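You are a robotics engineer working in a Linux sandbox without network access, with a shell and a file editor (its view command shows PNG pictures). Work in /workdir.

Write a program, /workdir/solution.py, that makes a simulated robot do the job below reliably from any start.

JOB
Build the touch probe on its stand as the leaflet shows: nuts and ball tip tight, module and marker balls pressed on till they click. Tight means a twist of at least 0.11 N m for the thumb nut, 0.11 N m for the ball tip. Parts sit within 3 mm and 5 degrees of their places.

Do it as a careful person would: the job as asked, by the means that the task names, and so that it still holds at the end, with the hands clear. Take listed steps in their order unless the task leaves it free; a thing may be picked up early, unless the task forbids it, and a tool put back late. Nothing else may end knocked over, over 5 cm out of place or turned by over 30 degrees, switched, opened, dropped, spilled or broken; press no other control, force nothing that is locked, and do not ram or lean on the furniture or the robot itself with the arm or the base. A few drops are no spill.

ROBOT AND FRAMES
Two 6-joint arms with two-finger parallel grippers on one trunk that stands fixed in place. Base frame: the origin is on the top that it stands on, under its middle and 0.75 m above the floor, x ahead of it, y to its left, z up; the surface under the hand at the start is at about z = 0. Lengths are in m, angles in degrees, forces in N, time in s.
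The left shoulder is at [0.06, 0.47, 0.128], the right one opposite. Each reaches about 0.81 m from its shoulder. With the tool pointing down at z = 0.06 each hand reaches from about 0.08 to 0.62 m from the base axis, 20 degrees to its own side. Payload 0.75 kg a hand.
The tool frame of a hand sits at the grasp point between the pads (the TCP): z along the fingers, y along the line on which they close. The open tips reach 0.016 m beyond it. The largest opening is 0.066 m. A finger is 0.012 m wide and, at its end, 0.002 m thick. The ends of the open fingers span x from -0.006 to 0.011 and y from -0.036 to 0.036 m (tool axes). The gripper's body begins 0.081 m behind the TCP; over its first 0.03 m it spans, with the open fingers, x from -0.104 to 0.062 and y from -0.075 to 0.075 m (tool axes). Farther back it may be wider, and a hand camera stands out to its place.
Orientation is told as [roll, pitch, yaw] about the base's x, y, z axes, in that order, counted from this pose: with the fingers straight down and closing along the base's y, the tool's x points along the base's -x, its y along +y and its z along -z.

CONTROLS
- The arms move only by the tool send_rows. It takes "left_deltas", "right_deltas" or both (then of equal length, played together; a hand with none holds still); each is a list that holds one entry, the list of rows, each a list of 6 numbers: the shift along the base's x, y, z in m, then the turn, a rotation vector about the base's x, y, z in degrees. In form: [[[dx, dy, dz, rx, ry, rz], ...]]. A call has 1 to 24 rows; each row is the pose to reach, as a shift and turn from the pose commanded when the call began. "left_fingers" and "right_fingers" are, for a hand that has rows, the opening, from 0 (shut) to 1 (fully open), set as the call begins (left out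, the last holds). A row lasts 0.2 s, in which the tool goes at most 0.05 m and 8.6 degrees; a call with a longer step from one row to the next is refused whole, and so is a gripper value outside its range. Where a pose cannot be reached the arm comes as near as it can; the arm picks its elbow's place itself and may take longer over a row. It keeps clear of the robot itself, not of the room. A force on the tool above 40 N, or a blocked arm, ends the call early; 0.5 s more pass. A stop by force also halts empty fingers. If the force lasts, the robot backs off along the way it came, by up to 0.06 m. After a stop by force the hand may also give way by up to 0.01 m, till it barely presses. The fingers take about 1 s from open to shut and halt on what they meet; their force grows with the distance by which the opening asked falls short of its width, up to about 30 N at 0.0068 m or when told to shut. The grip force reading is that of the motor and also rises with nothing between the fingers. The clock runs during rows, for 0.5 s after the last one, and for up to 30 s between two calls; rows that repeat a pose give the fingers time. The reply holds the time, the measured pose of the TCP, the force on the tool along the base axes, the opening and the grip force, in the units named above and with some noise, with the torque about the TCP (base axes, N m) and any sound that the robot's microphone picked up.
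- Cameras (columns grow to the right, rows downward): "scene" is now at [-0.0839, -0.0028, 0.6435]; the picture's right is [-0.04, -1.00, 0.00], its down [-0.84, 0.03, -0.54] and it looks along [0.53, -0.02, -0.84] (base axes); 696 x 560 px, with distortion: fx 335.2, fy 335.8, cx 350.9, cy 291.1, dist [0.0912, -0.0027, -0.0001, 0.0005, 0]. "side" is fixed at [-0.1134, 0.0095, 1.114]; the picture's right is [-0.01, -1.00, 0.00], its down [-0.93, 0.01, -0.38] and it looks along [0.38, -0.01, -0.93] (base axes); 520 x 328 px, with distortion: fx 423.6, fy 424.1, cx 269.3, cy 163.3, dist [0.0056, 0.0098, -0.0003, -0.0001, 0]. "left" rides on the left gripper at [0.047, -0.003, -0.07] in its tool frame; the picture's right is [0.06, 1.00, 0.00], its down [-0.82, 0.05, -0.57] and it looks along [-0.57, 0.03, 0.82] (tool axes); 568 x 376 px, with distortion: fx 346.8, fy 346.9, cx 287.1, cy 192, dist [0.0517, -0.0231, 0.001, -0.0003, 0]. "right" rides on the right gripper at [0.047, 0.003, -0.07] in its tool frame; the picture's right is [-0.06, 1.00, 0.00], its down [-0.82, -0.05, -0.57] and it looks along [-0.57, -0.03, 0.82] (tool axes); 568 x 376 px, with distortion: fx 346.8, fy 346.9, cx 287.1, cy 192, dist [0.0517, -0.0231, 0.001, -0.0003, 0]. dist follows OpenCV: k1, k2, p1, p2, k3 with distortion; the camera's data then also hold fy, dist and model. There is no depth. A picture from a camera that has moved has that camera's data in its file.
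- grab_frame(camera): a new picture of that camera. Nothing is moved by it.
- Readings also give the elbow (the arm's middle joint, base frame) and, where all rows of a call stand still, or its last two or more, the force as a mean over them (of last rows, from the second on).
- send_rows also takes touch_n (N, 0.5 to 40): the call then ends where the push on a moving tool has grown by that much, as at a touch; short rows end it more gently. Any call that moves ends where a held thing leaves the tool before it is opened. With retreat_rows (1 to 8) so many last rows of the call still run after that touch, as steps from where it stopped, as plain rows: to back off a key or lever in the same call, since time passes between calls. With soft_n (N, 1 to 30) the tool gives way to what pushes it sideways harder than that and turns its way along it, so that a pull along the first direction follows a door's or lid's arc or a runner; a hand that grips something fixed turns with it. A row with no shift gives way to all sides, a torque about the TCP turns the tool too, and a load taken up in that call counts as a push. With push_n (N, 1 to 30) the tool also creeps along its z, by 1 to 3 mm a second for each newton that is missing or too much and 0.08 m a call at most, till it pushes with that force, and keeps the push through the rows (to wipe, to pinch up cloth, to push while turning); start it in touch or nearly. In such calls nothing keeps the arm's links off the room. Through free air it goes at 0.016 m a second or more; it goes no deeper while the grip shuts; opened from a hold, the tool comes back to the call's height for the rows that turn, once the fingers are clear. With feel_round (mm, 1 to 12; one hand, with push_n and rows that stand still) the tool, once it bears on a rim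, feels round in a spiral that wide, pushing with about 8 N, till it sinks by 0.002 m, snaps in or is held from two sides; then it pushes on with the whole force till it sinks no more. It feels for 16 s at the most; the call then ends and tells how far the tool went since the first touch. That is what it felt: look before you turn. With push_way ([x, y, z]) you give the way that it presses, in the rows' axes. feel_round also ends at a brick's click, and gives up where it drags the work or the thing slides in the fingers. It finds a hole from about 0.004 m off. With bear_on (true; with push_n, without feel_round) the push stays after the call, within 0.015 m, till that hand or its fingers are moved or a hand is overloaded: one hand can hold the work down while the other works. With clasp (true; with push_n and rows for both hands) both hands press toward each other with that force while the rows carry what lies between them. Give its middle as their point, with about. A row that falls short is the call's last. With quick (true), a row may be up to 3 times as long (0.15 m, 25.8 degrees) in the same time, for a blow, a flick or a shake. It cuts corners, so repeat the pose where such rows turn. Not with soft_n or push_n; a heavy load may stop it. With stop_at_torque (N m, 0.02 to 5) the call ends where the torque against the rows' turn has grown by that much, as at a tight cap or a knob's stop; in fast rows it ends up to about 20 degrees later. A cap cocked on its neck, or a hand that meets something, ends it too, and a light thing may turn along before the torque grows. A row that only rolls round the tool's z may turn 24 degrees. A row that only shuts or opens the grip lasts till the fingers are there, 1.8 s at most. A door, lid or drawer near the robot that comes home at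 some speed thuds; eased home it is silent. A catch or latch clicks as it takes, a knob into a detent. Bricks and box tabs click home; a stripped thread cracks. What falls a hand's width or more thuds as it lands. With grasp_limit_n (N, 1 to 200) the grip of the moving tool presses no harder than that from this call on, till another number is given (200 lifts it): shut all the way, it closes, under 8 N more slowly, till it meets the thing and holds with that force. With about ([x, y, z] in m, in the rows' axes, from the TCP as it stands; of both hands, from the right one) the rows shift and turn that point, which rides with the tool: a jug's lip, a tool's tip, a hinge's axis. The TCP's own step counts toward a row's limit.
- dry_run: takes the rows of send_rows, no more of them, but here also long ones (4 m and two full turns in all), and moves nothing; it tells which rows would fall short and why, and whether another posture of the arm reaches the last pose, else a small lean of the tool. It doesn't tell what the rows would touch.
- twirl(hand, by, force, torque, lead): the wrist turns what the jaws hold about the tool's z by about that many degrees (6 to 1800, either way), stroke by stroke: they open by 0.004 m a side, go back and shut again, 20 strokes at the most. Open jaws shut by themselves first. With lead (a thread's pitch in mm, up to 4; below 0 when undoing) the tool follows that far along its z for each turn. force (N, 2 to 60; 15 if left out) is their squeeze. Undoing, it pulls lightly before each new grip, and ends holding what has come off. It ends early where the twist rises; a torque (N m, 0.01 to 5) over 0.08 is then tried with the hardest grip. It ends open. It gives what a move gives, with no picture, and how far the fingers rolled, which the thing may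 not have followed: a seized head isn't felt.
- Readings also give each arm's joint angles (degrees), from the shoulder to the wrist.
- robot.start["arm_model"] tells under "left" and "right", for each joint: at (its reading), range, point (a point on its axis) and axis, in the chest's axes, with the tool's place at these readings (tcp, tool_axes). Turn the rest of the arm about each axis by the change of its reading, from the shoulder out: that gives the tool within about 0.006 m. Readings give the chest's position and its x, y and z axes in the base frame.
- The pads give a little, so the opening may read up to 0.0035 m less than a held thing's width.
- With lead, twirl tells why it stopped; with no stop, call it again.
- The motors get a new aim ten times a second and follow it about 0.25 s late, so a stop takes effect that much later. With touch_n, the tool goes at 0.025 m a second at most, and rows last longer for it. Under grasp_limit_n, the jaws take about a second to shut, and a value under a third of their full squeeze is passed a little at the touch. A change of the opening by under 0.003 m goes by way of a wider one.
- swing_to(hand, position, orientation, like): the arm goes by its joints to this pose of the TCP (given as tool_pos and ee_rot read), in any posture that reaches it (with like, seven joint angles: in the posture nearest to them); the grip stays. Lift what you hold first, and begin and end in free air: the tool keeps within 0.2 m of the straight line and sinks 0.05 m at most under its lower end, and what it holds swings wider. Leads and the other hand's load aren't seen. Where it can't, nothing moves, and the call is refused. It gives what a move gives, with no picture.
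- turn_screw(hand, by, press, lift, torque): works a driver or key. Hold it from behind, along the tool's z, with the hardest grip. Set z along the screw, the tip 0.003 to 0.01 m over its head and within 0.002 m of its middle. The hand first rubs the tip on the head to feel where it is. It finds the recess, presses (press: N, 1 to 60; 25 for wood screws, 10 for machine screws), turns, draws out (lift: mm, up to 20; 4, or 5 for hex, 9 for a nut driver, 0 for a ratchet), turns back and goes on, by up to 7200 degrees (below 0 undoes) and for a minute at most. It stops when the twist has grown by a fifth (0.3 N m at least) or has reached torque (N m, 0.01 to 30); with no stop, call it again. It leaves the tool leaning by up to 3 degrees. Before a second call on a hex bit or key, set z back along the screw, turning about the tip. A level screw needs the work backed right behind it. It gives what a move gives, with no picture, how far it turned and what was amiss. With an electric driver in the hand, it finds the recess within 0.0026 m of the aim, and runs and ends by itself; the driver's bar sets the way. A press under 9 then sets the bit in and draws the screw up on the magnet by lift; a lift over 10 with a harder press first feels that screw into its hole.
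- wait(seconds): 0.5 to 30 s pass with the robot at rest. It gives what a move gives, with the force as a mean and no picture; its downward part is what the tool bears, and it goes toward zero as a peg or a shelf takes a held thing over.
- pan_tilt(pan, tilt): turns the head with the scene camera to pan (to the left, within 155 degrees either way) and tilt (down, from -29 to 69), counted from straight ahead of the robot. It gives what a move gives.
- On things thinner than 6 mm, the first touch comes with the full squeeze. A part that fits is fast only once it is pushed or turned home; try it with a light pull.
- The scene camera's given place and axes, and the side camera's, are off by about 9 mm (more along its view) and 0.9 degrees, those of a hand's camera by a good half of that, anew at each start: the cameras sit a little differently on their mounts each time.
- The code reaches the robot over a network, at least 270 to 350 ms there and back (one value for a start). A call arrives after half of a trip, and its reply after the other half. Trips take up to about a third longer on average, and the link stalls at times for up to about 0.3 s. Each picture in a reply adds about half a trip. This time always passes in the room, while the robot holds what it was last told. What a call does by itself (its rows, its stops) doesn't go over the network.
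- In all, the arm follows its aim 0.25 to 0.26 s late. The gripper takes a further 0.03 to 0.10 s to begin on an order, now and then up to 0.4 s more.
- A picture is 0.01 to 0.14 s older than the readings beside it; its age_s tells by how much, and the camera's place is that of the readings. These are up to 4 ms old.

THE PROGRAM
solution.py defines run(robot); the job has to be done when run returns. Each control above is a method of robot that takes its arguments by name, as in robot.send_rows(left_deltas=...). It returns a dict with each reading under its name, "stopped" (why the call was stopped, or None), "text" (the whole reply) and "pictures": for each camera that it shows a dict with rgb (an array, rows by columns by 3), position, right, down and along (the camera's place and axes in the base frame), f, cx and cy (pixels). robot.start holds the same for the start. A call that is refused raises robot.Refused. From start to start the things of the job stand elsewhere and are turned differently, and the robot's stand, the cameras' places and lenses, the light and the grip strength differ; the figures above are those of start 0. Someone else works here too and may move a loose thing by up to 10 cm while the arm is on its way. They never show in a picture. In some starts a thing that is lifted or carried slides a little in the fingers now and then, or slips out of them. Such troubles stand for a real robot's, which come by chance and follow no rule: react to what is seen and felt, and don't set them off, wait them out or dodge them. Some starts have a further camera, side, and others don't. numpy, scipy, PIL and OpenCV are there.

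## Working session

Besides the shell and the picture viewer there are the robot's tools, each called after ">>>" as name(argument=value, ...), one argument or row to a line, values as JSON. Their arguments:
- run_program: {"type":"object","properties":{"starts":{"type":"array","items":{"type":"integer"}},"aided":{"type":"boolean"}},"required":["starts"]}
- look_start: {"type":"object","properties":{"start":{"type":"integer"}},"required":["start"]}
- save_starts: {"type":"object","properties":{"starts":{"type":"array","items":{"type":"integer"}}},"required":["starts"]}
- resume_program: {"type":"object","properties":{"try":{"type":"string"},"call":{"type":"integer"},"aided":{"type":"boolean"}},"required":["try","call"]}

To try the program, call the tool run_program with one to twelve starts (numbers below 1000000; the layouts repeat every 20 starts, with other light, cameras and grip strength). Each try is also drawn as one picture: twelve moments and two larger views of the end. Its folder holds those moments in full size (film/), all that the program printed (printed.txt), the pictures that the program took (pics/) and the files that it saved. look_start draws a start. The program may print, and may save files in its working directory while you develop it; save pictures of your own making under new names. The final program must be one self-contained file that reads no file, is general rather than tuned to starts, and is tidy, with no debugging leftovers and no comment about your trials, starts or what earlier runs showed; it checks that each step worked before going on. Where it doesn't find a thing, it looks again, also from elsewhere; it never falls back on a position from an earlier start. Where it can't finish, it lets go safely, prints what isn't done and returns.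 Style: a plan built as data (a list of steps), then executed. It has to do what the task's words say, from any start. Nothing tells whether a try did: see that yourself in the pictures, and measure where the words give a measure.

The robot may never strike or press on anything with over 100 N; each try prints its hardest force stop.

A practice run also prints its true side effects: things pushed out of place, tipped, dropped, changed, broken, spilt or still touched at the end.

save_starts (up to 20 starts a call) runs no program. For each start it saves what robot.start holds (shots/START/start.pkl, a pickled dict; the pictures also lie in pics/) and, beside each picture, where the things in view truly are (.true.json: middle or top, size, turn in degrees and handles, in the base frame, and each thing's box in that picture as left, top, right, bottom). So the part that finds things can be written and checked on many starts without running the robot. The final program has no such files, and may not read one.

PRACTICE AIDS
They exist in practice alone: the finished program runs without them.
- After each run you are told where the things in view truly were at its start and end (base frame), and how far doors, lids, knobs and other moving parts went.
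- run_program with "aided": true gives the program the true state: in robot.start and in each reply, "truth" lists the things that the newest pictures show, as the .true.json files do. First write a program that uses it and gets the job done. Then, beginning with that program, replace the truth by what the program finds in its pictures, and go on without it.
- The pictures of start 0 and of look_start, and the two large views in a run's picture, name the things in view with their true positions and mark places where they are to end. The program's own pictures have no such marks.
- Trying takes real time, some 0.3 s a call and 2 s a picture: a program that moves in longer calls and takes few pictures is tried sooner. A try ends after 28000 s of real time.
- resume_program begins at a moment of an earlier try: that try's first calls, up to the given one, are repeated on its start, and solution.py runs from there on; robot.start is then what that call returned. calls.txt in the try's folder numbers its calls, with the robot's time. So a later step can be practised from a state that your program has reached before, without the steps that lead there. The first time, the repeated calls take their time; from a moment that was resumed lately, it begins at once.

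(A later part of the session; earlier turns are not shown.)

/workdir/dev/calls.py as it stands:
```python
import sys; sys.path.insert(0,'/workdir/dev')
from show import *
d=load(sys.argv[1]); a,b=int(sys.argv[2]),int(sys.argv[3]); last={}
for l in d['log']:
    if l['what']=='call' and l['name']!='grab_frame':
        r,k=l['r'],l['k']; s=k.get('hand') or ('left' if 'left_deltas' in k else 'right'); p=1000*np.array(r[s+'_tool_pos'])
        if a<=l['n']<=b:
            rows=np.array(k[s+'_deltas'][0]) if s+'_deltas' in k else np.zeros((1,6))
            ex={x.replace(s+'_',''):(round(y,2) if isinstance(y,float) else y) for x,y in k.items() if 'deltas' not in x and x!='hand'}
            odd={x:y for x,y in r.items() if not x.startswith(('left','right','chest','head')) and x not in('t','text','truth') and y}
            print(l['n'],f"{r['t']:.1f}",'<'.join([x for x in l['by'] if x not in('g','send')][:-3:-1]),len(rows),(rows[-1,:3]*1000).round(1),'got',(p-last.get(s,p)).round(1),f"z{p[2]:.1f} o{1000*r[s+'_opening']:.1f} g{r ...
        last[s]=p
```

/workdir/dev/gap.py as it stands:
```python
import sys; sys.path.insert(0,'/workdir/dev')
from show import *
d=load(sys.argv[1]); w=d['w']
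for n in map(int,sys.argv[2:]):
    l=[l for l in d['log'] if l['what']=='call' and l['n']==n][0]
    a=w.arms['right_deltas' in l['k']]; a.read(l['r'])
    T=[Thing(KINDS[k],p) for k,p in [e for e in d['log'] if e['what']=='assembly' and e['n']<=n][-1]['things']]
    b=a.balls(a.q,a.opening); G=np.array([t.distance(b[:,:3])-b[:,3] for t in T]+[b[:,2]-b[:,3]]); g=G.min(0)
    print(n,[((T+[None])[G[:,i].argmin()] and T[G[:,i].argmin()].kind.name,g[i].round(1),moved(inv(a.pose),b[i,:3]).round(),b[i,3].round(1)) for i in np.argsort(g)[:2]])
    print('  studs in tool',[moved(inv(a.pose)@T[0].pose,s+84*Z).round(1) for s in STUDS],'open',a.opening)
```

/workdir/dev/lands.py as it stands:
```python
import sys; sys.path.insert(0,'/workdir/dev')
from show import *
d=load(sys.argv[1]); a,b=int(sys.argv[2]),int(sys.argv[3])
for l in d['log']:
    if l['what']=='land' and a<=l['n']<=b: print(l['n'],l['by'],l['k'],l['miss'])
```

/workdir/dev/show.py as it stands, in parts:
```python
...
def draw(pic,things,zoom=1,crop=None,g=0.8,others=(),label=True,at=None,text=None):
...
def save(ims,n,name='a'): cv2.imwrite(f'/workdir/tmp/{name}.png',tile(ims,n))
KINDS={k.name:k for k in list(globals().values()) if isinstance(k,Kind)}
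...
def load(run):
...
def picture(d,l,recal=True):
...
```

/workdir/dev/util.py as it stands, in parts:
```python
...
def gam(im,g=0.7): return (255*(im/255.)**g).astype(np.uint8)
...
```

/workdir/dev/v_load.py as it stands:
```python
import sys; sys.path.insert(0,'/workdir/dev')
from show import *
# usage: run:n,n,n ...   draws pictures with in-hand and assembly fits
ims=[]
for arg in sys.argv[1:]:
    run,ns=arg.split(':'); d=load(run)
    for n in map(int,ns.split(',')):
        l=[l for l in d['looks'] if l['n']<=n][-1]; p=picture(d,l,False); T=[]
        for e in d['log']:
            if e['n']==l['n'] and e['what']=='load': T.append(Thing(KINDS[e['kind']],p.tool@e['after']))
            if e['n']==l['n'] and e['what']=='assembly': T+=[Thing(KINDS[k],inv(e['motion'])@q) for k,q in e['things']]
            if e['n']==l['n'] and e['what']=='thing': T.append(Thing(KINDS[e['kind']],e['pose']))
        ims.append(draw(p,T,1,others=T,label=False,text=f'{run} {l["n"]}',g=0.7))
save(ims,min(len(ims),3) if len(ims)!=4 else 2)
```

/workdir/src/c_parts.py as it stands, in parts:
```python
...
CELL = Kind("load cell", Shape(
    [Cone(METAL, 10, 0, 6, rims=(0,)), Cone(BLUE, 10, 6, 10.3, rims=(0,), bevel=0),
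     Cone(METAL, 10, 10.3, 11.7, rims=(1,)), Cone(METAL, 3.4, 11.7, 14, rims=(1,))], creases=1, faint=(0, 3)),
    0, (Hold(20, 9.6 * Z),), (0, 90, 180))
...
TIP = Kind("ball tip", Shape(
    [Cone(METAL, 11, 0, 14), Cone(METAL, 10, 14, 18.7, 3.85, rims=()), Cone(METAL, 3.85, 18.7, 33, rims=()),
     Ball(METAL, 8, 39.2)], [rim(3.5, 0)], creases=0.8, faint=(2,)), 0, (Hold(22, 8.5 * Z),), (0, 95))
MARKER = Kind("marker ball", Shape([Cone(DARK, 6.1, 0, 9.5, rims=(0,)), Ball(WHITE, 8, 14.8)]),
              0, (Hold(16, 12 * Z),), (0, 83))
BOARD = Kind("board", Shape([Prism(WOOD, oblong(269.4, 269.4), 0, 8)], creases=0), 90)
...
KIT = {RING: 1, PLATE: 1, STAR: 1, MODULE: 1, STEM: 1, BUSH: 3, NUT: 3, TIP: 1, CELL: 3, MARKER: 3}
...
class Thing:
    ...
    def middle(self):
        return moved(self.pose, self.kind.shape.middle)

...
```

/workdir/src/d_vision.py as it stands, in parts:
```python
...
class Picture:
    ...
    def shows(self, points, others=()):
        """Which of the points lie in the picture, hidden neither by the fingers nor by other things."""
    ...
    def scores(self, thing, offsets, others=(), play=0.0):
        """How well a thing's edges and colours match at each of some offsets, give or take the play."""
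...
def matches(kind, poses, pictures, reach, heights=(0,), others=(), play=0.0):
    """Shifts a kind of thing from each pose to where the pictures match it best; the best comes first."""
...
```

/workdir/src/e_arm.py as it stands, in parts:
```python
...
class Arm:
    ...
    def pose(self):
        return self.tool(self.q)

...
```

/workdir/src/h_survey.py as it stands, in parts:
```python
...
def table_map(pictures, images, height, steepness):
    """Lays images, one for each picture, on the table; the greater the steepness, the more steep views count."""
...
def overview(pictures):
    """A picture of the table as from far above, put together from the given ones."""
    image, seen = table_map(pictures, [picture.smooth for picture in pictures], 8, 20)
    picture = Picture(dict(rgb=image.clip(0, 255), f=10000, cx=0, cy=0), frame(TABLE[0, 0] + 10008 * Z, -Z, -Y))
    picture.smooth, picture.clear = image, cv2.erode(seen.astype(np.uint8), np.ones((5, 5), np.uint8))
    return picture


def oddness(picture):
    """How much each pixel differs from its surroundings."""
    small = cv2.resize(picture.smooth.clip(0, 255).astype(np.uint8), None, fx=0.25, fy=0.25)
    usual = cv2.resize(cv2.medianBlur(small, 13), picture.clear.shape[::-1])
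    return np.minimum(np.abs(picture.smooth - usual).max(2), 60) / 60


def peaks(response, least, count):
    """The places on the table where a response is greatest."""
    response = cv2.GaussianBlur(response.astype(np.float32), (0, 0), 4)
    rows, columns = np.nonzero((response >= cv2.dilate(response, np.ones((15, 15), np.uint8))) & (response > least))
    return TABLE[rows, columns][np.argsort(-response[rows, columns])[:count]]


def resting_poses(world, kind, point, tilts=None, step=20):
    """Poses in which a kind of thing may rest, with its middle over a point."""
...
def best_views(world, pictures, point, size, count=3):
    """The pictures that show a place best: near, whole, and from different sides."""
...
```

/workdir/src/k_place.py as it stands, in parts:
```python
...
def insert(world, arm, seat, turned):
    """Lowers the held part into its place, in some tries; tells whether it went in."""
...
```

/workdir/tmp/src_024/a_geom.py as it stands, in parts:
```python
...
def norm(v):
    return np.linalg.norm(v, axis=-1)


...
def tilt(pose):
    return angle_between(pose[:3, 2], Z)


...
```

```bash
cd /workdir && python dev/calls.py 026_start68 108 114 | cut -c1-200; grep -E "^(11[0-4]) " runs/026_start68/notes.txt | cut -c1-200; echo; awk '$1>=179 && $1<=200' runs/026_start73/notes.txt | cut -c1-220 | grep -v "^ *File\|tb\|~" | head -8; echo; awk '$1>=351 && $1<=392' runs/026_start65/notes.txt | cut -c1-190 | head -24; echo;  awk '$1>=107 && $1<=125' runs/026_start76/notes.txt | cut -c1-190 | head; python dev/v_load.py 026_start68:114 026_start65:366,375,383 026_start79:270,286
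```

```text
108 238.1 move<fly 10 [ 143.7  235.2 -105.6] got [140.6 235.1 -97.8] z106.2 o66.1 g0 F [3.2, -2.9, 0.0] {'fingers': 1.0} 
110 241.9 move<fly 12 [10.4 52.2 -0.8] got [ 9.9 53.2 -0.9] z105.3 o66.1 g0 F [1.5, -1.9, -0.8] {'fingers': 1.0} 
112 245.4 move<fly 4 [ 33.9 -36.8 -11.4] got [ 31.1 -34.  -12. ] z93.3 o44.2 g0 F [-3.0, 1.4, 0.1] {'fingers': 0.67} 
113 248.2 land<land 10 [ -2.2   0.6 -16.8] got [  0.8  -1.  -12.1] z81.2 o44.2 g0 F [1.0, 0.2, 1.8]  
111 judge module [329.82 309.81  21.44] tilt 0 score 0.59 views 2 true (array([323., 310.,  21.]), 10, -37.0)
111 plan_grasp module cost 5.1 left open 34 lean 0
114 pick_up False opening 44.2 
114 ==== step 0 build_in amplifier module
114 plan_grasp module cost 5.1 left open 34 lean 0

179 look_around (array([ 513.3 , -246.09,    7.  ]), 19)
179 ==== step 2 build_in load cell
179 plan_grasp cell cost 10.9 left open 34 lean 20
184 judge cell [336.49 -90.99   8.46] tilt 0 score 0.54 views 2 true (array([335., -89.,   7.]), 0, -176.0)
184 plan_grasp cell cost 10.8 left open 34 lean 20
191 pick_up True opening 18.2 grip-plan [ 1.1   0.   -2.33 -0.35  0.19 -0.09]
195 sight_load 0.77 [-0.07  0.03 -0.5   0.07  0.5   0.1 ]
195 sight_assembly 0.67 [-0.02  0.56 -0.08  0.04] stand [281.   46.9  -0.2   0.   -0.2] host [-0.39 -0.33 -0.   -0.   -0.    0.19] now [-0.39 -0.33 -0.   -0.    0.19]

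351 sight_assembly 0.72 [-0.3  -0.24  0.09  0.08] stand [283.5  47.7   0.4   0.    0.2] host [ 0.  0.  0.  0. -0.  0.] now [0. 0. 0. 0. 0.]
351 seated -0.4 0.78 [ 0.1 -0.1 -0.4 -0.   0.  -0. ] true (array([262.,  18.,  69.]), 0, -138.0)
351 ==== step 9 build_in thumb nut
351 plan_grasp nut cost 6.7 right open 34 lean 20
355 judge nut [ 396.32 -259.05   17.6 ] tilt 0 score 0.77 views 2 true (array([ 395., -256.,   16.]), 0, 103.0)
355 plan_grasp nut cost 6.5 right open 34 lean 20
362 pick_up True opening 18.9 grip-plan [-0.4   0.   -0.85  0.03 -0.28 -0.04]
366 sight_load 0.67 [ 0.39 -0.03  0.92 -0.01  0.07 -0.01]
366 sight_assembly 0.64 [ 0.32 -0.35 -0.8  -0.12] stand [283.8  47.4  -0.4   0.    0.1] host [0. 0. 0. 0. 0. 0.] now [0. 0. 0. 0. 0.]
368 sink to 7.0 at 9.6 miss [ 0.13 -0.02] askew [-0.2 -0.2 -0.2] F [-1.9 -3.9  8.7]
369 sink to 7.0 at 12.6 miss [ 0.49 -2.02] askew [-0.7  0.1  0. ] F [-0.4 -1.6  6.3]
370 sink to 7.0 at 11.0 miss [0.25 0.24] askew [-0.3 -0.2  0.1] F [ 2.   0.4 13.4]
372 sight_load 0.52 [-3.86 -0.17 -2.14  0.03  0.03  0.11]
372 sight_assembly 0.67 [ 0.79 -2.54 -0.24 -2.14] stand [284.6  44.8  -0.7   0.   -2.1] host [0. 0. 0. 0. 0. 0.] now [0. 0. 0. 0. 0.]
374 sink to 7.0 at 16.0 miss [ 0.4 -2. ] askew [-0.7  0.  -0. ] F [-2.9 -5.6  9.1]
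376 sink to 7.0 at 11.4 miss [ 0.33 -2.17] askew [-0.6  0.1 -0.1] F [1.6 2.6 9.8]
377 sink to 7.0 at 15.2 miss [-0.83  0.27] askew [-0.9  0.   0.2] F [ 1.1  0.7 13.2]
379 sight_load 0.55 [-0.92  0.21 -0.98  0.02  0.05 -0.07]
379 sight_assembly 0.32 [ 1.1  -1.19  0.77 -3.16] stand [285.7  43.6   0.1   0.   -5.2] host [ 0.  0.  0. -0.  0.  0.] now [0. 0. 0. 0. 0.]
381 sink to 7.0 at 15.0 miss [-0.31 -1.41] askew [-0.8  0.1  0.2] F [-2.5 -4.2  8.5]
382 sink to 7.0 at 14.9 miss [-1.29 -0.68] askew [-0.8 -0.1  0.5] F [ 0.6 -0.4 12.3]
383 sink to 7.0 at 14.8 miss [-0.58 -0.39] askew [-1.   0.   0.6] F [ 0.6  0.1 13.6]
383 insert False
387 sight_load 0.58 [-1.93 -0.09 -0.98  0.04 -8.16  0.11]

107 survey 19
107 ==== step 0 build_in amplifier module
107 plan_grasp module cost 97.5 left open 34 lean 20
111 judge module [315.06 182.8   10.46] tilt 0 score 0.70 views 2 true (array([308., 181.,  12.]), 0, 10.0)
111 plan_grasp module cost 97.5 left open 34 lean 20
111 plan_grasp module cost 3.5 left open 34 lean 0
119 pick_up True opening 18.9 grip-plan [ 0.44  0.   -1.88  0.17 -0.15 -0.33]
122 sight_load 0.85 [-0.21 -0.01  0.12 -0.06  0.57  0.03]
```

View /workdir/tmp/a.png

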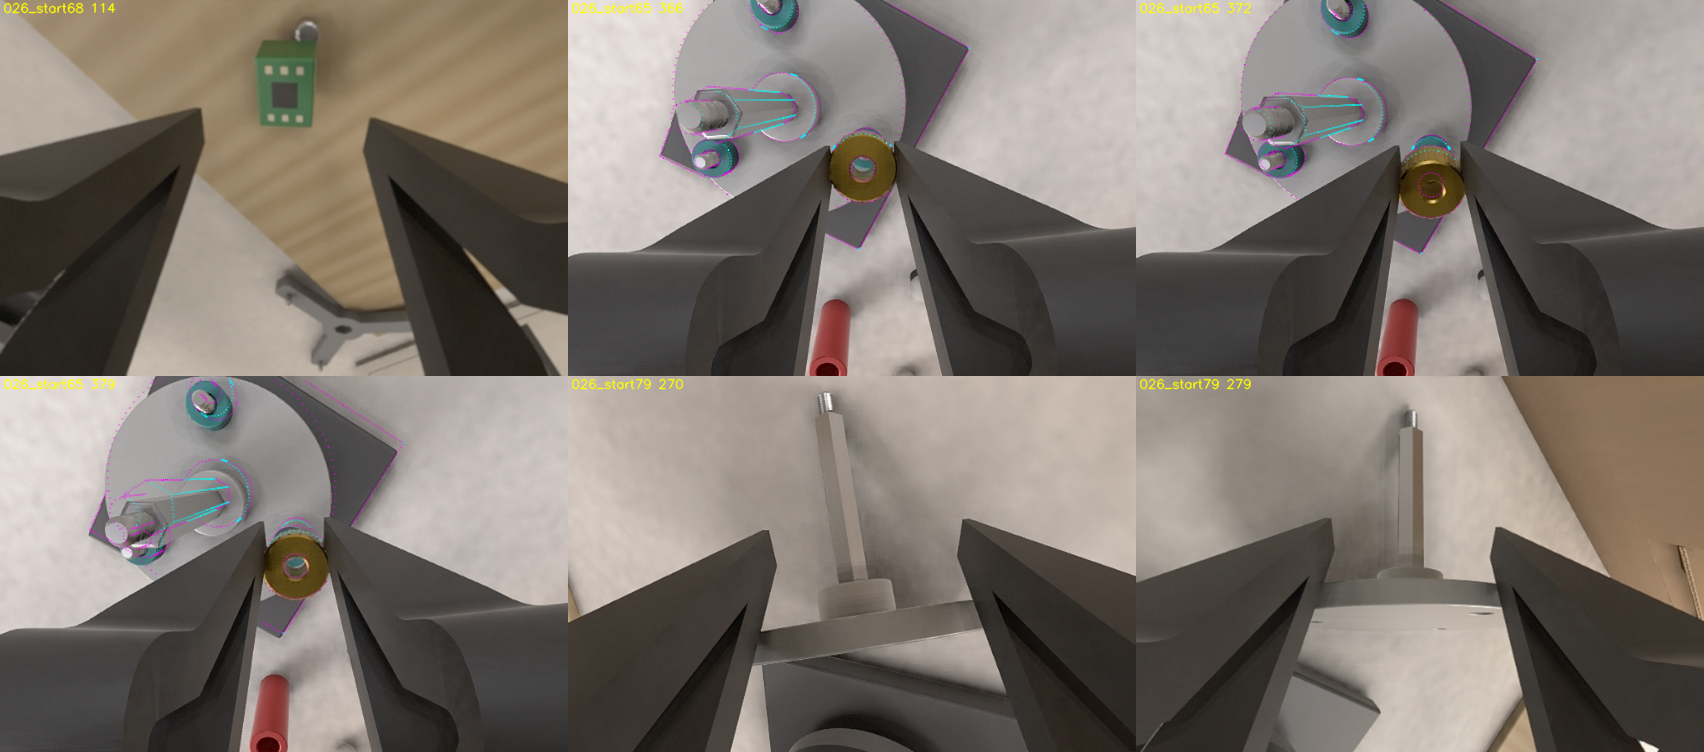

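```bash
cd /workdir && python dev/calls.py 026_start65 363 371 | cut -c1-150; python dev/gap.py 026_start65 368 369 370 | grep -v studs | cut -c1-250; python - <<'E'
import pickle,numpy as np
for r in ('024_start40','026_start65','026_start79','026_start75'):
    d=pickle.load(open(f'/workdir/runs/{r}/data.pkl','rb')); C=[l for l in d['log'] if l['what']=='call']
    out=[]
    for a,b in ((0,36),(36,105),(105,145),(145,250),(250,400),(400,1000)):
        c=C[a:b]
        if len(c)>5:
            g=[l['dt'] for l in c if l['name']=='grab_frame']; s=[l['dt'] for l in c if l['name']!='grab_frame']
            out.append(f"{a}: grab {np.mean(g):.1f} rows {np.mean(s):.1f} own {(c[-1]['at']-c[0]['at']-sum(l['dt'] for l in c[1:])):.0f}")
    print(r,' | '.join(out))
E
awk '$1>=232 && $1<=300' runs/026_start79/notes.txt | grep -v plan_grasp | cut -c1-170
```

```text
363 796.5 move<fly 24 [-85.9 269.9 150.9] got [-81.1 271.6 158.5] z223.8 o18.9 g33 F [-4.9, -6.7, -3.5]  
364 798.2 move<fly 4 [  4.9  20.9 -77.6] got [  3.2  21.1 -76.5] z147.3 o18.9 g33 F [1.8, 0.9, 1.8]  
365 801.1 land<land 10 [  1.7  -0.2 -27.2] got [  1.4   0.8 -24.4] z122.9 o18.9 g33 F [0.1, 1.6, 2.1]  
367 805.1 land<land 10 [  1.1   0.3 -11.9] got [  1.1  -0.2 -13.3] z109.6 o18.9 g33 F [-1.7, -2.8, 0.1]  
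368 808.0 land<land 10 [ -0.    0.5 -10.1] got [-0.2  0.4 -6.2] z103.4 o18.9 g33 F [-1.9, -3.9, 8.7]  
369 810.9 land<land 10 [ 0. -0. -0.] got [-0.5  1.8  2.9] z106.3 o18.3 g34 F [-0.4, -1.6, 6.3]  
370 813.8 land<land 10 [ 0.2 -1.3  0. ] got [ 0.4 -2.7 -1.6] z104.7 o17.8 g33 F [2.0, 0.4, 13.4]  
371 816.8 land<land 11 [-0.   0.1 26. ] got [-0.4 -0.7 18. ] z122.7 o17.8 g33 F [1.6, 2.1, 1.8]  
368 [('stand', np.float64(9.8), array([-1., 11., 14.]), np.float64(1.1)), ('stand', np.float64(9.9), array([ -1., -11.,  14.]), np.float64(1.1))]
369 [('tool plate', np.float64(9.7), array([ 13., -24., -34.]), np.float64(9.6)), ('tool plate', np.float64(10.3), array([ 11., -20., -22.]), np.float64(7.4))]
370 [('stand', np.float64(10.0), array([-1., 10., 14.]), np.float64(1.1)), ('stand', np.float64(10.4), array([ 2., 10., 14.]), np.float64(1.1))]
024_start40 0: grab 1.0 rows 1.9 own 30 | 36: grab 0.8 rows 1.1 own 1 | 105: grab 1.0 rows 1.9 own 7 | 145: grab 0.9 rows 2.0 own 9 | 250: grab 0.8 rows 1.9 own 16 | 400: grab 0.8 rows 2.5 own 38
026_start65 0: grab 1.6 rows 3.7 own 25 | 36: grab 1.7 rows 2.9 own 8 | 105: grab 1.6 rows 4.2 own 473 | 145: grab 1.3 rows 3.8 own 11 | 250: grab 1.2 rows 4.0 own 16
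026_start79 0: grab 1.8 rows 3.8 own 28 | 36: grab 1.5 rows 2.7 own 4 | 105: grab 1.3 rows 4.0 own 398 | 145: grab 1.2 rows 3.3 own 11 | 250: grab 1.1 rows 4.9 own 753
026_start75 0: grab 1.9 rows 3.7 own 26 | 36: grab 1.4 rows 2.6 own 5 | 105: grab 2.8 rows 3.1 own 349
232 sight_assembly 0.74 [ 0.38  0.22 -0.18  0.07] stand [282.3   0.4   0.1   0.   -0.5] host [ 0.33 -0.09  0.    0.   -0.   -0.16] now [ 0.34  0.34 -0.   -0.    0.11]
232 seated 0.5 0.77 [ 0.  -0.   0.5  0.2 -0.2 -0. ] true (array([297., -29.,  50.]), 0, 43.0)
232 ==== step 5 build_in tool plate
237 judge plate [421.24  42.41  46.16] tilt 1 score 0.55 views 2 true (array([419.,  42.,  46.]), 0, -99.0)
244 pick_up True opening 10.7 grip-plan [-1.13  0.   -0.16  0.01 -0.28 -0.09]
246 ! !Mishap  ['nd): the held thing left the tool; the comman']
249 ==== step 5 build_in tool plate
262 look_around (array([325.71,  12.26, 157.12]), 19)
262 ==== step 5 build_in tool plate
266 judge plate [431.16   8.49  26.44] tilt 116 score 0.57 views 2 true (array([428.,  11.,  24.]), 118, 110.0)
270 pick_up False opening 44.1 
270 ==== step 5 build_in tool plate
276 judge plate [426.63  13.96  25.09] tilt 118 score 0.51 views 2 true (array([425.,  13.,  24.]), 118, 111.0)
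286 pick_up False opening 23.6 
286 ==== step 5 build_in tool plate
290 judge plate [413.19  13.64  17.12] tilt 118 score 0.29 views 2 true (array([416., -22.,  24.]), 118, 130.0)
290 ==== step 5 build_in tool plate
298 look_around (array([428.92,  10.2 ,  25.37]), 19)
298 ==== step 5 build_in tool plate
```

View /workdir/runs/026_start79/film.png

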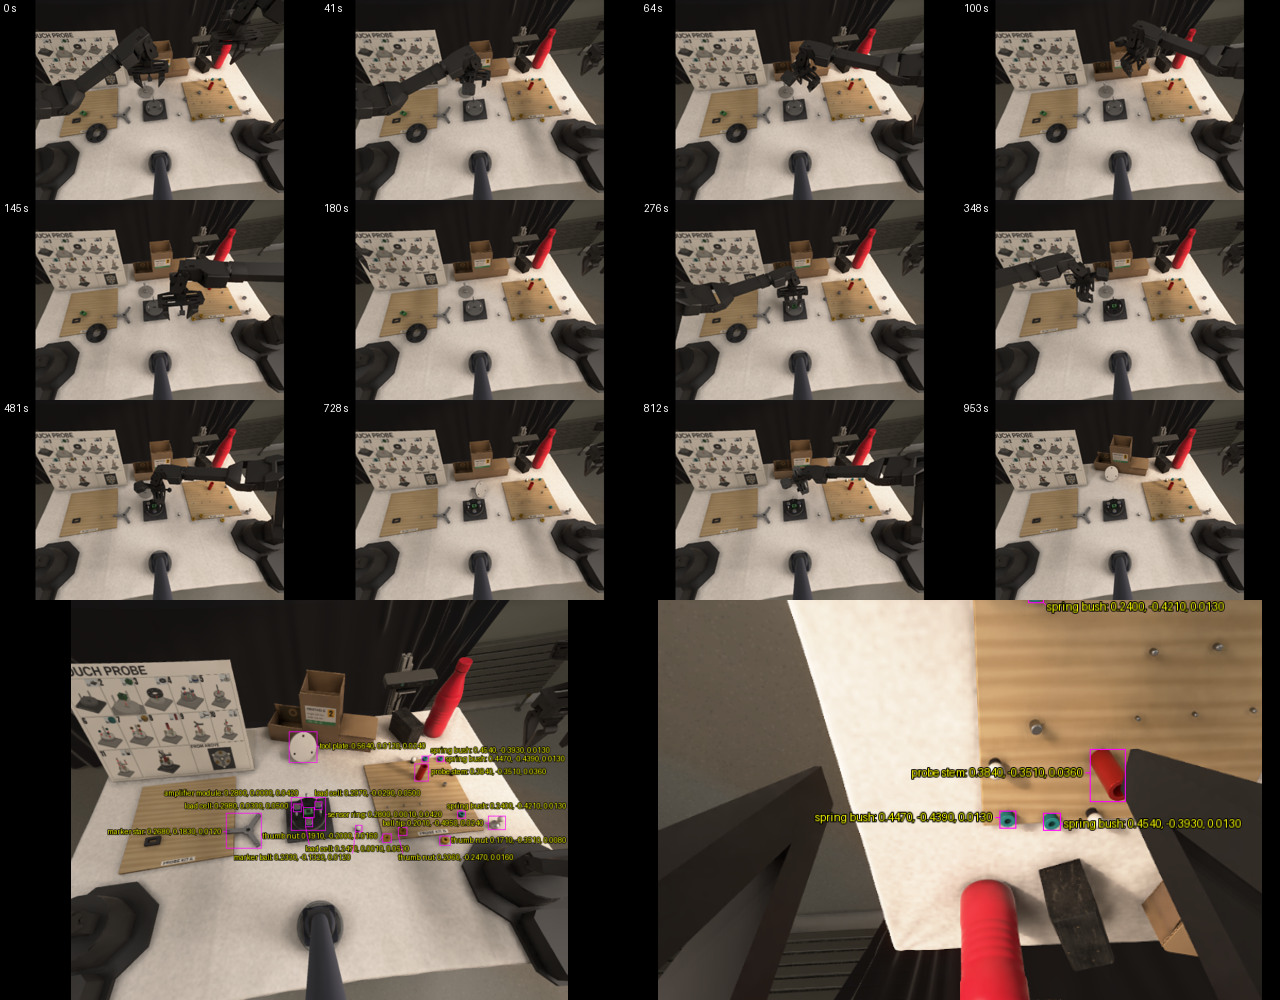

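```bash
cd /workdir
python dev/calls.py 026_start79 277 286 | cut -c1-150; python dev/calls.py 026_start79 340 367 | cut -c1-150; python dev/calls.py 026_start73 186 196 | cut -c1-150; awk '$1>=192 && $1<=240' runs/026_start67/notes.txt | grep -E "judge|plan_grasp" | cut -c1-150 | head -14; python dev/lands.py 026_start70 145 175 | cut -c1-120; awk '$1>=140 && $1<=179' runs/026_start70/notes.txt | cut -c1-150
```

```text
277 641.7 move<fly 14 [ 29.2 -64.  -99.7] got [ 32.8 -57.2 -96.9] z85.5 o43.7 g0 F [2.5, -3.6, 1.1] {'fingers': 0.67} 
278 644.5 land<land 10 [ -0.8   0.6 -29.9] got [-0.9 -2.1 -7.7] z77.8 o44.7 g2 F [-4.2, 5.3, 12.7]  
280 647.9 land<land 10 [ 20.8 -11.1 -28.4] got [ 29.6  -5.4 -27.6] z50.2 o24.2 g2 F [0.7, 2.7, 10.3] {'fingers': 0.36} 
281 650.7 land<land 10 [ -5.4  -3.2 -15.4] got [ -9.4  -5.2 -20.1] z30.1 o23.9 g1 F [1.4, 1.7, 6.8]  
282 653.5 land<land 10 [ 0.4 -0.3  2.1] got [-0.9 -1.6  1.2] z31.3 o23.9 g1 F [1.5, 2.7, 6.7]  
283 656.4 land<land 10 [0.7 0.4 1.3] got [-0.4  1.1 -1. ] z30.3 o23.9 g0 F [0.0, 5.2, 5.7]  
284 659.2 land<land 10 [ 0.9 -0.   1.7] got [-0.5 -0.7  1.6] z31.9 o23.7 g0 F [0.3, 1.7, 4.8]  
285 660.4 set_fingers<let_go 2 [0. 0. 0.] got [ 0.   0.1 -0.3] z31.6 o23.7 g0 F [0.7, 1.1, 4.5] {'fingers': 0.36} 
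286 662.6 move<back_off 7 [-12.2   2.9  51.1] got [-15.6   0.8  30.5] z62.1 o23.6 g0 F [3.7, -6.0, -3.0]  
341 870.6 move<fly 8 [106.3 -61.6 -29.9] got [106.  -58.1 -40.7] z157.2 o65.9 g0 F [6.2, 6.5, 0.2] {'fingers': 1.0} 
343 874.0 move<fly 10 [-50.2  99.9  -9.6] got [-50.   96.4   0. ] z157.2 o65.9 g0 F [-5.4, -8.8, -2.8] {'fingers': 1.0} 
345 884.4 move<fly 13 [ 79.1  15.5 -78.2] got [ 75.8  20.4 -70.5] z86.7 o44.5 g1 F [-2.3, -1.0, 7.0] {'fingers': 0.67} 
346 887.2 land<land 10 [  1.5  -0.9 -15.1] got [ 1.8  1.2 -1.4] z85.3 o44.6 g4 F [-4.1, -1.2, 13.6]  
348 890.4 move<fly 9 [ -31.4 -111.5   94.8] got [ -29.7 -116.7   60.4] z145.7 o65.6 g0 F [1.3, 1.8, -2.4] {'fingers': 1.0} 
350 893.5 move<fly 9 [-52.7  95.4 -11.9] got [-51.7  93.    1.6] z147.3 o65.6 g0 F [-5.2, -8.4, -2.9] {'fingers': 1.0} 
352 906.5 move<fly 24 [110.8   0.9 -82.2] got [103.   11.1 -75.2] z72.1 o44.0 g0 F [-2.3, 1.4, 6.9] {'fingers': 0.67} 
353 907.8 move<fly 2 [ 3.6 -1.  -2.1] got [ 6.2 -3.8 -3.7] z68.4 o44.0 g0 F [-1.8, -1.4, 3.5] {'fingers': 0.67} 
354 910.6 land<land 10 [  0.1  -0.5 -15. ] got [ 2.2 -1.3 -9. ] z59.4 o44.0 g1 F [-1.7, 1.8, 7.2]  
356 916.0 move<fly 20 [-44.6 -85.7 119.3] got [-42.8 -89.   92.1] z151.5 o65.8 g0 F [2.1, 1.3, -1.5] {'fingers': 1.0} 
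358 918.9 move<fly 8 [-49.   64.9 -12.8] got [-48.   61.5   2.9] z154.4 o65.8 g0 F [-5.2, -6.1, -1.5] {'fingers': 1.0} 
360 931.2 move<fly 24 [110.1  29.4 -69.8] got [106.1  32.3 -71.3] z83.1 o44.1 g0 F [-7.9, -7.1, -0.8] {'fingers': 0.67} 
361 934.1 land<land 10 [ -0.7  -1.3 -17.7] got [-2.5  4.3 -8.2] z74.9 o44.1 g0 F [-5.5, -4.5, 4.7]  
363 939.6 move<fly 20 [-48.9 -84.9 113.7] got [-43.3 -90.   92.2] z167.1 o66.1 g0 F [-1.0, -0.8, -2.1] {'fingers': 1.0} 
365 942.1 move<fly 6 [-38.4  48.9 -13.5] got [-38.2  46.    0.3] z167.4 o66.1 g0 F [-4.7, -7.2, -2.2] {'fingers': 1.0} 
367 952.6 move<fly 15 [-190.9 -425.4   90.4] got [-188.2 -421.9   96.9] z264.3 o66.1 g0 F [2.6, 0.4, 1.8]  
186 384.5 land<land 10 [ -1.    0.6 -31.1] got [ -1.9  -0.6 -12.4] z60.1 o44.0 g0 F [-0.8, 0.9, 2.2]  
188 387.8 land<land 10 [ 11.3  -7.8 -22.1] got [ 13.   -6.8 -21.7] z38.4 o34.0 g0 F [-0.6, 2.1, 1.7] {'fingers': 0.52} 
189 390.6 land<land 10 [ -1.   -0.7 -15.2] got [ -1.4  -0.3 -15.3] z23.1 o34.0 g0 F [0.3, 0.7, 1.9]  
190 392.0 set_fingers<pick_up 2 [0. 0. 0.] got [ 0.1  0.6 -2.6] z20.5 o18.2 g33 F [-2.6, 5.8, 1.3] {'fingers': 0.0} 
191 394.2 move<back_off 7 [ 2.  -0.5 51. ] got [-0.3  0.8 29.1] z49.6 o18.2 g32 F [0.9, -2.0, -2.9]  
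192 399.9 move<fly 24 [ -4.6 106.2  56.6] got [ -2.8 102.2  68.1] z117.7 o18.0 g33 F [4.3, -6.3, 0.4]  
193 403.6 move<fly 15 [-23.9  66.  -31.7] got [-24.6  66.7 -16.3] z101.4 o18.0 g33 F [1.3, -0.4, 0.4]  
194 406.4 land<land 10 [ -0.5  -0.5 -12. ] got [  0.4  -0.6 -11.3] z90.1 o18.0 g33 F [0.2, 0.0, 1.5]  
196 409.4 move<back_off 7 [ 1.4 -0.5 45.5] got [-0.6  0.  30.2] z120.3 o18.0 g33 F [0.2, -0.6, -4.1]  
192 plan_grasp cell cost inf
197 judge cell [ 346.66 -593.3    -2.06] tilt 0 score 0.43 views 2 true (array([ 222., -445.,    7.]), 0, 7.0)
197 plan_grasp cell cost inf
197 plan_grasp cell cost inf
197 plan_grasp cell cost inf
197 plan_grasp cell cost inf
197 plan_grasp cell cost inf
201 judge cell [ 222.23 -447.47    9.17] tilt 0 score 0.60 views 2 true (array([ 222., -445.,    7.]), 0, 7.0)
201 plan_grasp cell cost 9.1 right open 34 lean 10
219 plan_grasp cell cost inf
223 judge cell [ 347.08 -593.72   -2.18] tilt 0 score 0.43 views 2 true (array([ 255., -364.,   15.]), 0, -85.0)
223 plan_grasp cell cost inf
223 plan_grasp cell cost inf
223 plan_grasp cell cost inf
146 line_up 1 [-0.15  0.8  -3.36]
151 line_up 1 [-0.63  0.04 -4.74]
153 line_up 2 [0.79 0.38 2.76]
154 insert 3 [1.22 0.18 3.55]
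155 insert 4 [ 0.82 -0.19  4.05]
157 insert 5 [1.06 0.45 3.66]
158 line_up 6 [-0.01 -0.46 -0.14]
163 line_up 1 [-0.28  0.06 -4.66]
165 line_up 2 [ 0.06 -0.75  6.41]
166 insert 3 [ 0.53 -0.56  3.8 ]
144 pick_up True opening 28.1 grip-plan [-0.32  0.   -0.33 -0.05  0.06  0.02]
149 sight_assembly 0.87 [-0.31 -0.71 -0.21 -0.05] stand [333.9 -48.   -0.2   0.    0.3] host [ 0.  0.  0.  0.  0. -0.] now [0. 0. 0. 0. 0.]
152 sight_load 0.8 [ 1.16 -0.87  0.16 -0.01 -0.09 -0.39]
154 sink to 42.0 at 47.6 miss [-1.2 -0.3] askew [ 0.3  0.  -0.2] F [ 0.8 -0.6  7.2]
156 sink to 42.0 at 47.4 miss [-1.03 -0.27] askew [ 0.3  0.1 -0.4] F [ 1.4  0.8 10.5]
157 sink to 42.0 at 47.7 miss [-1.05 -0.57] askew [ 0.4  0.  -0.2] F [ 0.8 -1.6 10.2]
161 sight_assembly 0.85 [-0.19  0.41  0.2  -0.05] stand [333.7 -47.5   0.    0.    0.3] host [ 0.  0.  0.  0. -0.  0.] now [0. 0. 0. 0. 0.]
164 sight_load 0.82 [ 0.14 -0.07 -0.25 -0.14  0.09 -0.09]
168 sink to 42.0 at 41.4 miss [-0.17 -0.3 ] askew [ 0.2  0.2 -0.2] F [ 0.2 -1.4  1.1]
175 sink to -3.0 at 0.4 miss [-0.5   0.21] askew [ 0.2  0.3 -0.2] F [-0.7  2.1 10.3]
175 insert True
179 sight_assembly 0.85 [ 0.03 -0.12  0.04  0.13] stand [333.7 -47.7   0.1   0.    0.4] host [ 0.  0.  0.  0.  0. -0.] now [0. 0. 0. 0. 0.]
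179 seated 0.7 0.87 [-0.4  0.1  0.7 -0.  -0.1  0.1] true (array([330., -51.,  42.]), 0, -90.0)
179 ==== step 2 build_in load cell
179 plan_grasp cell cost 9.2 right open 34 lean 0
```

```bash
cd /workdir && cat dev/t_detect.py | head -30; cat > dev/found.py <<'E'
"""what the first survey of each run found, against the truth"""
import sys; sys.path.insert(0,'/workdir/dev')
from show import *
for run in sorted(sum([glob.glob('/workdir/runs/'+a+'*') for a in sys.argv[1:]],[])):
    if not os.path.exists(run+'/data.pkl'): continue
    d=load(run.split('/')[-1]); s=[l for l in d['log'] if l['what']=='step'][1]['world']
    tr=[(t['name'],1000*np.array(t['centre'])) for t in d['start'].get('truth',[])]
    P=[Thing(KINDS[n],p,sc) for n,p,sc,b in s['parts'][1:]]; out=[]
    for p in P:
        e=min([norm((c-p.middle)[:2]) for n,c in tr if n==p.kind.name]+[999])
        if p.kind is MARKER or e>25 or p.score<.5: out.append(f"{p.kind.name.split()[-1]} {p.score:.2f}"+(f" t{tilt(p.pose):.0f}" if tilt(p.pose)>5 else '')+(f" WRONG {p.middle.round()}" if e>25 and p.kind is not MARKER else ''))
    print(run[-2:],len(P),' | '.join(out))
E
python dev/found.py 026 024; python - <<'E'
import sys; sys.path.insert(0,'/workdir/dev')
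from show import *
ims=[]
for r in (61,64,65,67,73,79):
    d=load(f'026_start{r}'); P=[picture(d,l) for l in d['looks'] if 38<l['n']<=107]
    im=gam(overview(P).rgb[:,:,::-1],.8).copy(); x=d['w'].stand.pose[0,3]
    for dd,c in ((195,(0,0,255)),(235,(255,0,0))): cv2.line(im,(0,int(640-x-dd)),(1360,int(640-x-dd)),c,1)
    ims.append(im[:200])
save(ims,1)
E
```

```text
import sys,warnings; sys.path.insert(0,'/workdir/dev')
from show import *
import h_survey
ims=[]
_m=h_survey.matches
for run in sys.argv[1:]:
    ALL=[]
    def m(*a,**k):
        r=_m(*a,**k)
        if 'play' in k and r[0].kind in KIT: ALL.append(r[0])
        return r
    h_survey.matches=m
    d=load(run); w=d['w']; w.parts=w.parts[:1]; P=[picture(d,l) for l in d['looks'] if l['by'] in('main','survey')][:34]
    t0=time.time(); above=overview(P); t1=time.time(); find_boards(w,P,above); t2=time.time(); find_parts(w,P,above)
    print(run,'times',round(t1-t0),round(t2-t1),round(time.time()-t2),'n',len(w.parts)-1,[(t.kind.name[-1],round(float(t.score),2),round(bearing(t.pose[:3,0]))) for t in w.boards+w.fixtures[3:]])
    E=np.median([min([p.middle-np.array(t['centre'])*1000 for p in w.parts],key=norm) for t in d['start']['truth']],0)*[1,1,0]
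    for t in d['start']['truth']:
        c=np.array(t['centre'])*1000+E; g=min([p for p in w.parts if p.kind.name==t['name']] or [w.stand],key=lambda p:norm(p.middle-c))
        tl=tilt(g.pose); e=g.middle-c; dt=min(abs(tl-t['tilt']),abs(180-tl-t['tilt']) if g.kind.reversible else 999)
        if norm(e)>(6 if g.kind is not STAR else 18) or dt>12: print('   off',t['name'],c,e,round(tl),t['tilt'],round(float(g.score),2))
    print('   low',{k.name.split()[-1][:4]:round(min([float(p.score) for p in w.parts if p.kind is k] or [0]),2) for k in KIT})
    F=[t for t in ALL if t not in w.parts and not overlaps(t,w.parts)]
    print('   false',[(t.kind.name.split()[-1],round(float(t.score),2),t.middle[:2].astype(int).tolist()) for t in sorted(F,key=lambda t:-t.score)[:4]])
    ims.append(draw(above,w.parts+w.boards+w.fixtures[3:],g=1)[20:560])
    cv2.imwrite(f'/workdir/tmp/det_{run}.png',ims[-1])
40 18 ball 0.50 | ball 0.49 | tip 0.41 | ball 0.41
43 18 star 0.50 | ball 0.50 | cell 0.50 t180 | ball 0.46 | tip 0.45 | ball 0.43
46 18 ball 0.62 | ball 0.58 | ball 0.47 | tip 0.43
49 18 ball 0.52 | ball 0.48 | cell 0.48 | ball 0.47
54 18 ball 0.65 | ball 0.49 | ball 0.47
58 18 ball 0.57 | ball 0.50 | ball 0.46
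61 18 cell 0.49 | ball 0.46 | ball 0.45 | ball 0.44
64 18 ball 0.52 | ball 0.49 | ball 0.42
65 18 ball 0.56 | plate 0.42 | cell 0.49 t180 | ball 0.46 | ball 0.44 | tip 0.35 t95 WRONG [617. 345.  18.]
67 18 cell 0.52 t180 WRONG [ 348. -595.    7.] | ball 0.47 | ball 0.47 | tip 0.35 t95 WRONG [557. 195.  18.] | ball 0.34 t83
68 17 ball 0.58 | tip 0.49 | ball 0.43 | ball 0.41 t83
70 18 ball 0.50 | module 0.40 t45 | ball 0.44 | ball 0.43
73 18 ball 0.62 | ball 0.49 | ball 0.42
75 18 ball 0.54 | ball 0.52 | ball 0.50
76 18 ball 0.50 | plate 0.45 t117 WRONG [349.  56.  57.] | cell 0.46 t180 | ball 0.34 | ball 0.33 t83
79 18 ball 0.60 | ball 0.53 | cell 0.48 t180 | ball 0.42
```

View /workdir/tmp/a.png

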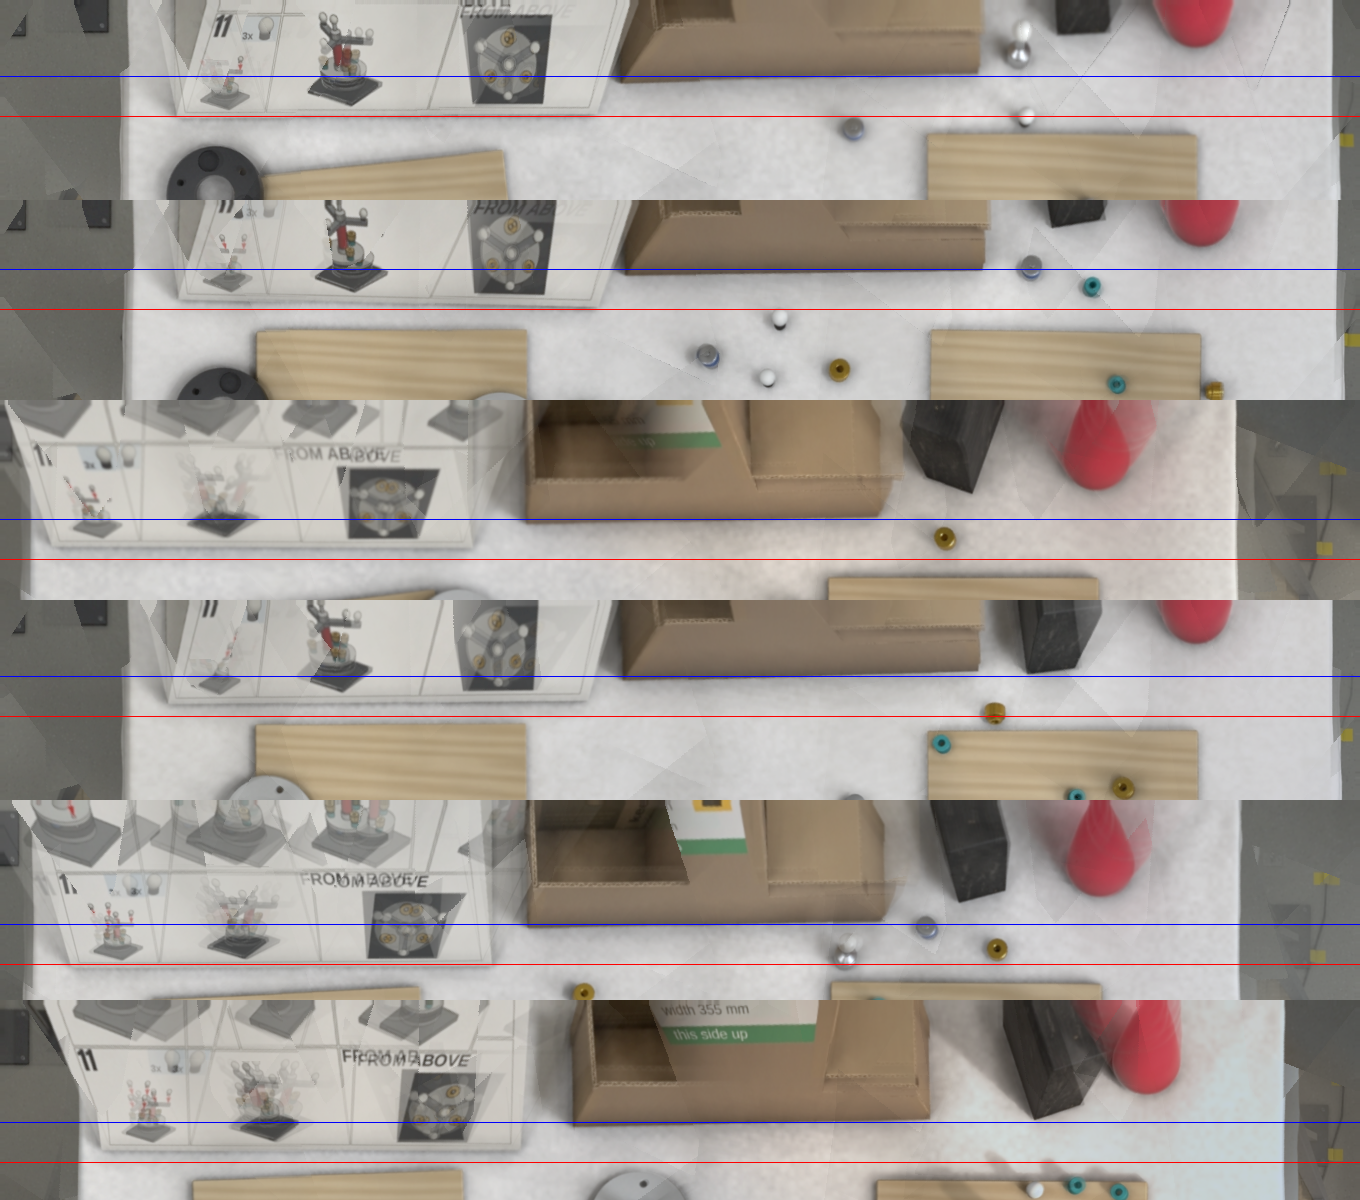

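```bash
cd /workdir && cat > dev/v_miss.py <<'E'
"""python dev/v_miss.py RUN:kind:x,y[:tilt] ... : the survey's views of a true place, with the best match there"""
import sys; sys.path.insert(0,'/workdir/dev')
from show import *
ims=[]
for arg in sys.argv[1:]:
    run,kn,xy,*tl=arg.split(':'); d=load(run); w=d['w']; kind=[k for k in KIT if k.name.endswith(kn)][0]
    w.boards=[Thing(BOARD,p) for n,p in d['world']['boards']]; w.parts=w.parts[:1]
    P=survey_pictures(d); pt=np.r_[[float(v) for v in xy.split(',')],0]
    V=best_views(w,P,pt,.8*kind.shape.radius,4)
    t=matches(kind,resting_poses(w,kind,pt,[int(tl[0]) if tl else 0]),V,14,(-8,-4,0,4,8),[w.stand],play=.8)[0]
    odd=table_map(P,[oddness(p) for p in P],13,2)[0]; pk=peaks(odd,.15,200); i=norm(pk-t.middle*[1,1,0]).argmin()
    print(arg,t.middle,round(t.score,2),'peak',i,pk[i],len(pk),'views',sum(p.shows(t.middle[None])[0] for p in P))
    for p in (V*4)[:4]: ims.append(draw(p,[t],3 if not kind.bulky else 1,crop=190,text=f'{run[-2:]} {p.scores(t,np.zeros((1,3)),play=.8)[0]:.2f} d{norm(p.eye-pt):.0f}'))
save(ims,8)
E
cat >> dev/show.py <<'E'
def survey_pictures(d):
    n={l['n'] for l in d['log'] if l['what']=='call' and 'survey' in l['by']}
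    return [picture(d,l) for l in d['looks'] if l['n'] in n or l['by']=='main'][:34]
E
sed -i "s/P=\[picture(d,l) for l in d\['looks'\] if l\['by'\] in('main','survey')\]\[:34\]/P=survey_pictures(d)/" dev/t_detect.py
python - <<'E'
import sys; sys.path.insert(0,'/workdir/dev')
from show import *
ims=[]
for r in (67,68,76):
    d=load(f'026_start{r}'); P=survey_pictures(d); s=[l for l in d['log'] if l['what']=='step'][1]['world']
    T=[Thing(KINDS[n],p,sc) for n,p,sc,b in s['parts'][1:]]; print(len(P),[t.middle.round() for t in T if t.kind is MARKER])
    ims.append(draw(overview(P),[t for t in T if t.kind in(MARKER,TIP,CELL)],g=.9)[60:520,480:1330])
save(ims,2,'b')
E
```

```text
34 [array([ 238., -125.,   11.]), array([199., -19.,  11.]), array([ 248., -405.,   12.])]
34 [array([ 472., -329.,   23.]), array([ 511., -181.,   23.]), array([ 235., -396.,    4.])]
34 [array([507., -27.,  11.]), array([227., 332.,  11.]), array([ 256., -293.,   12.])]
```

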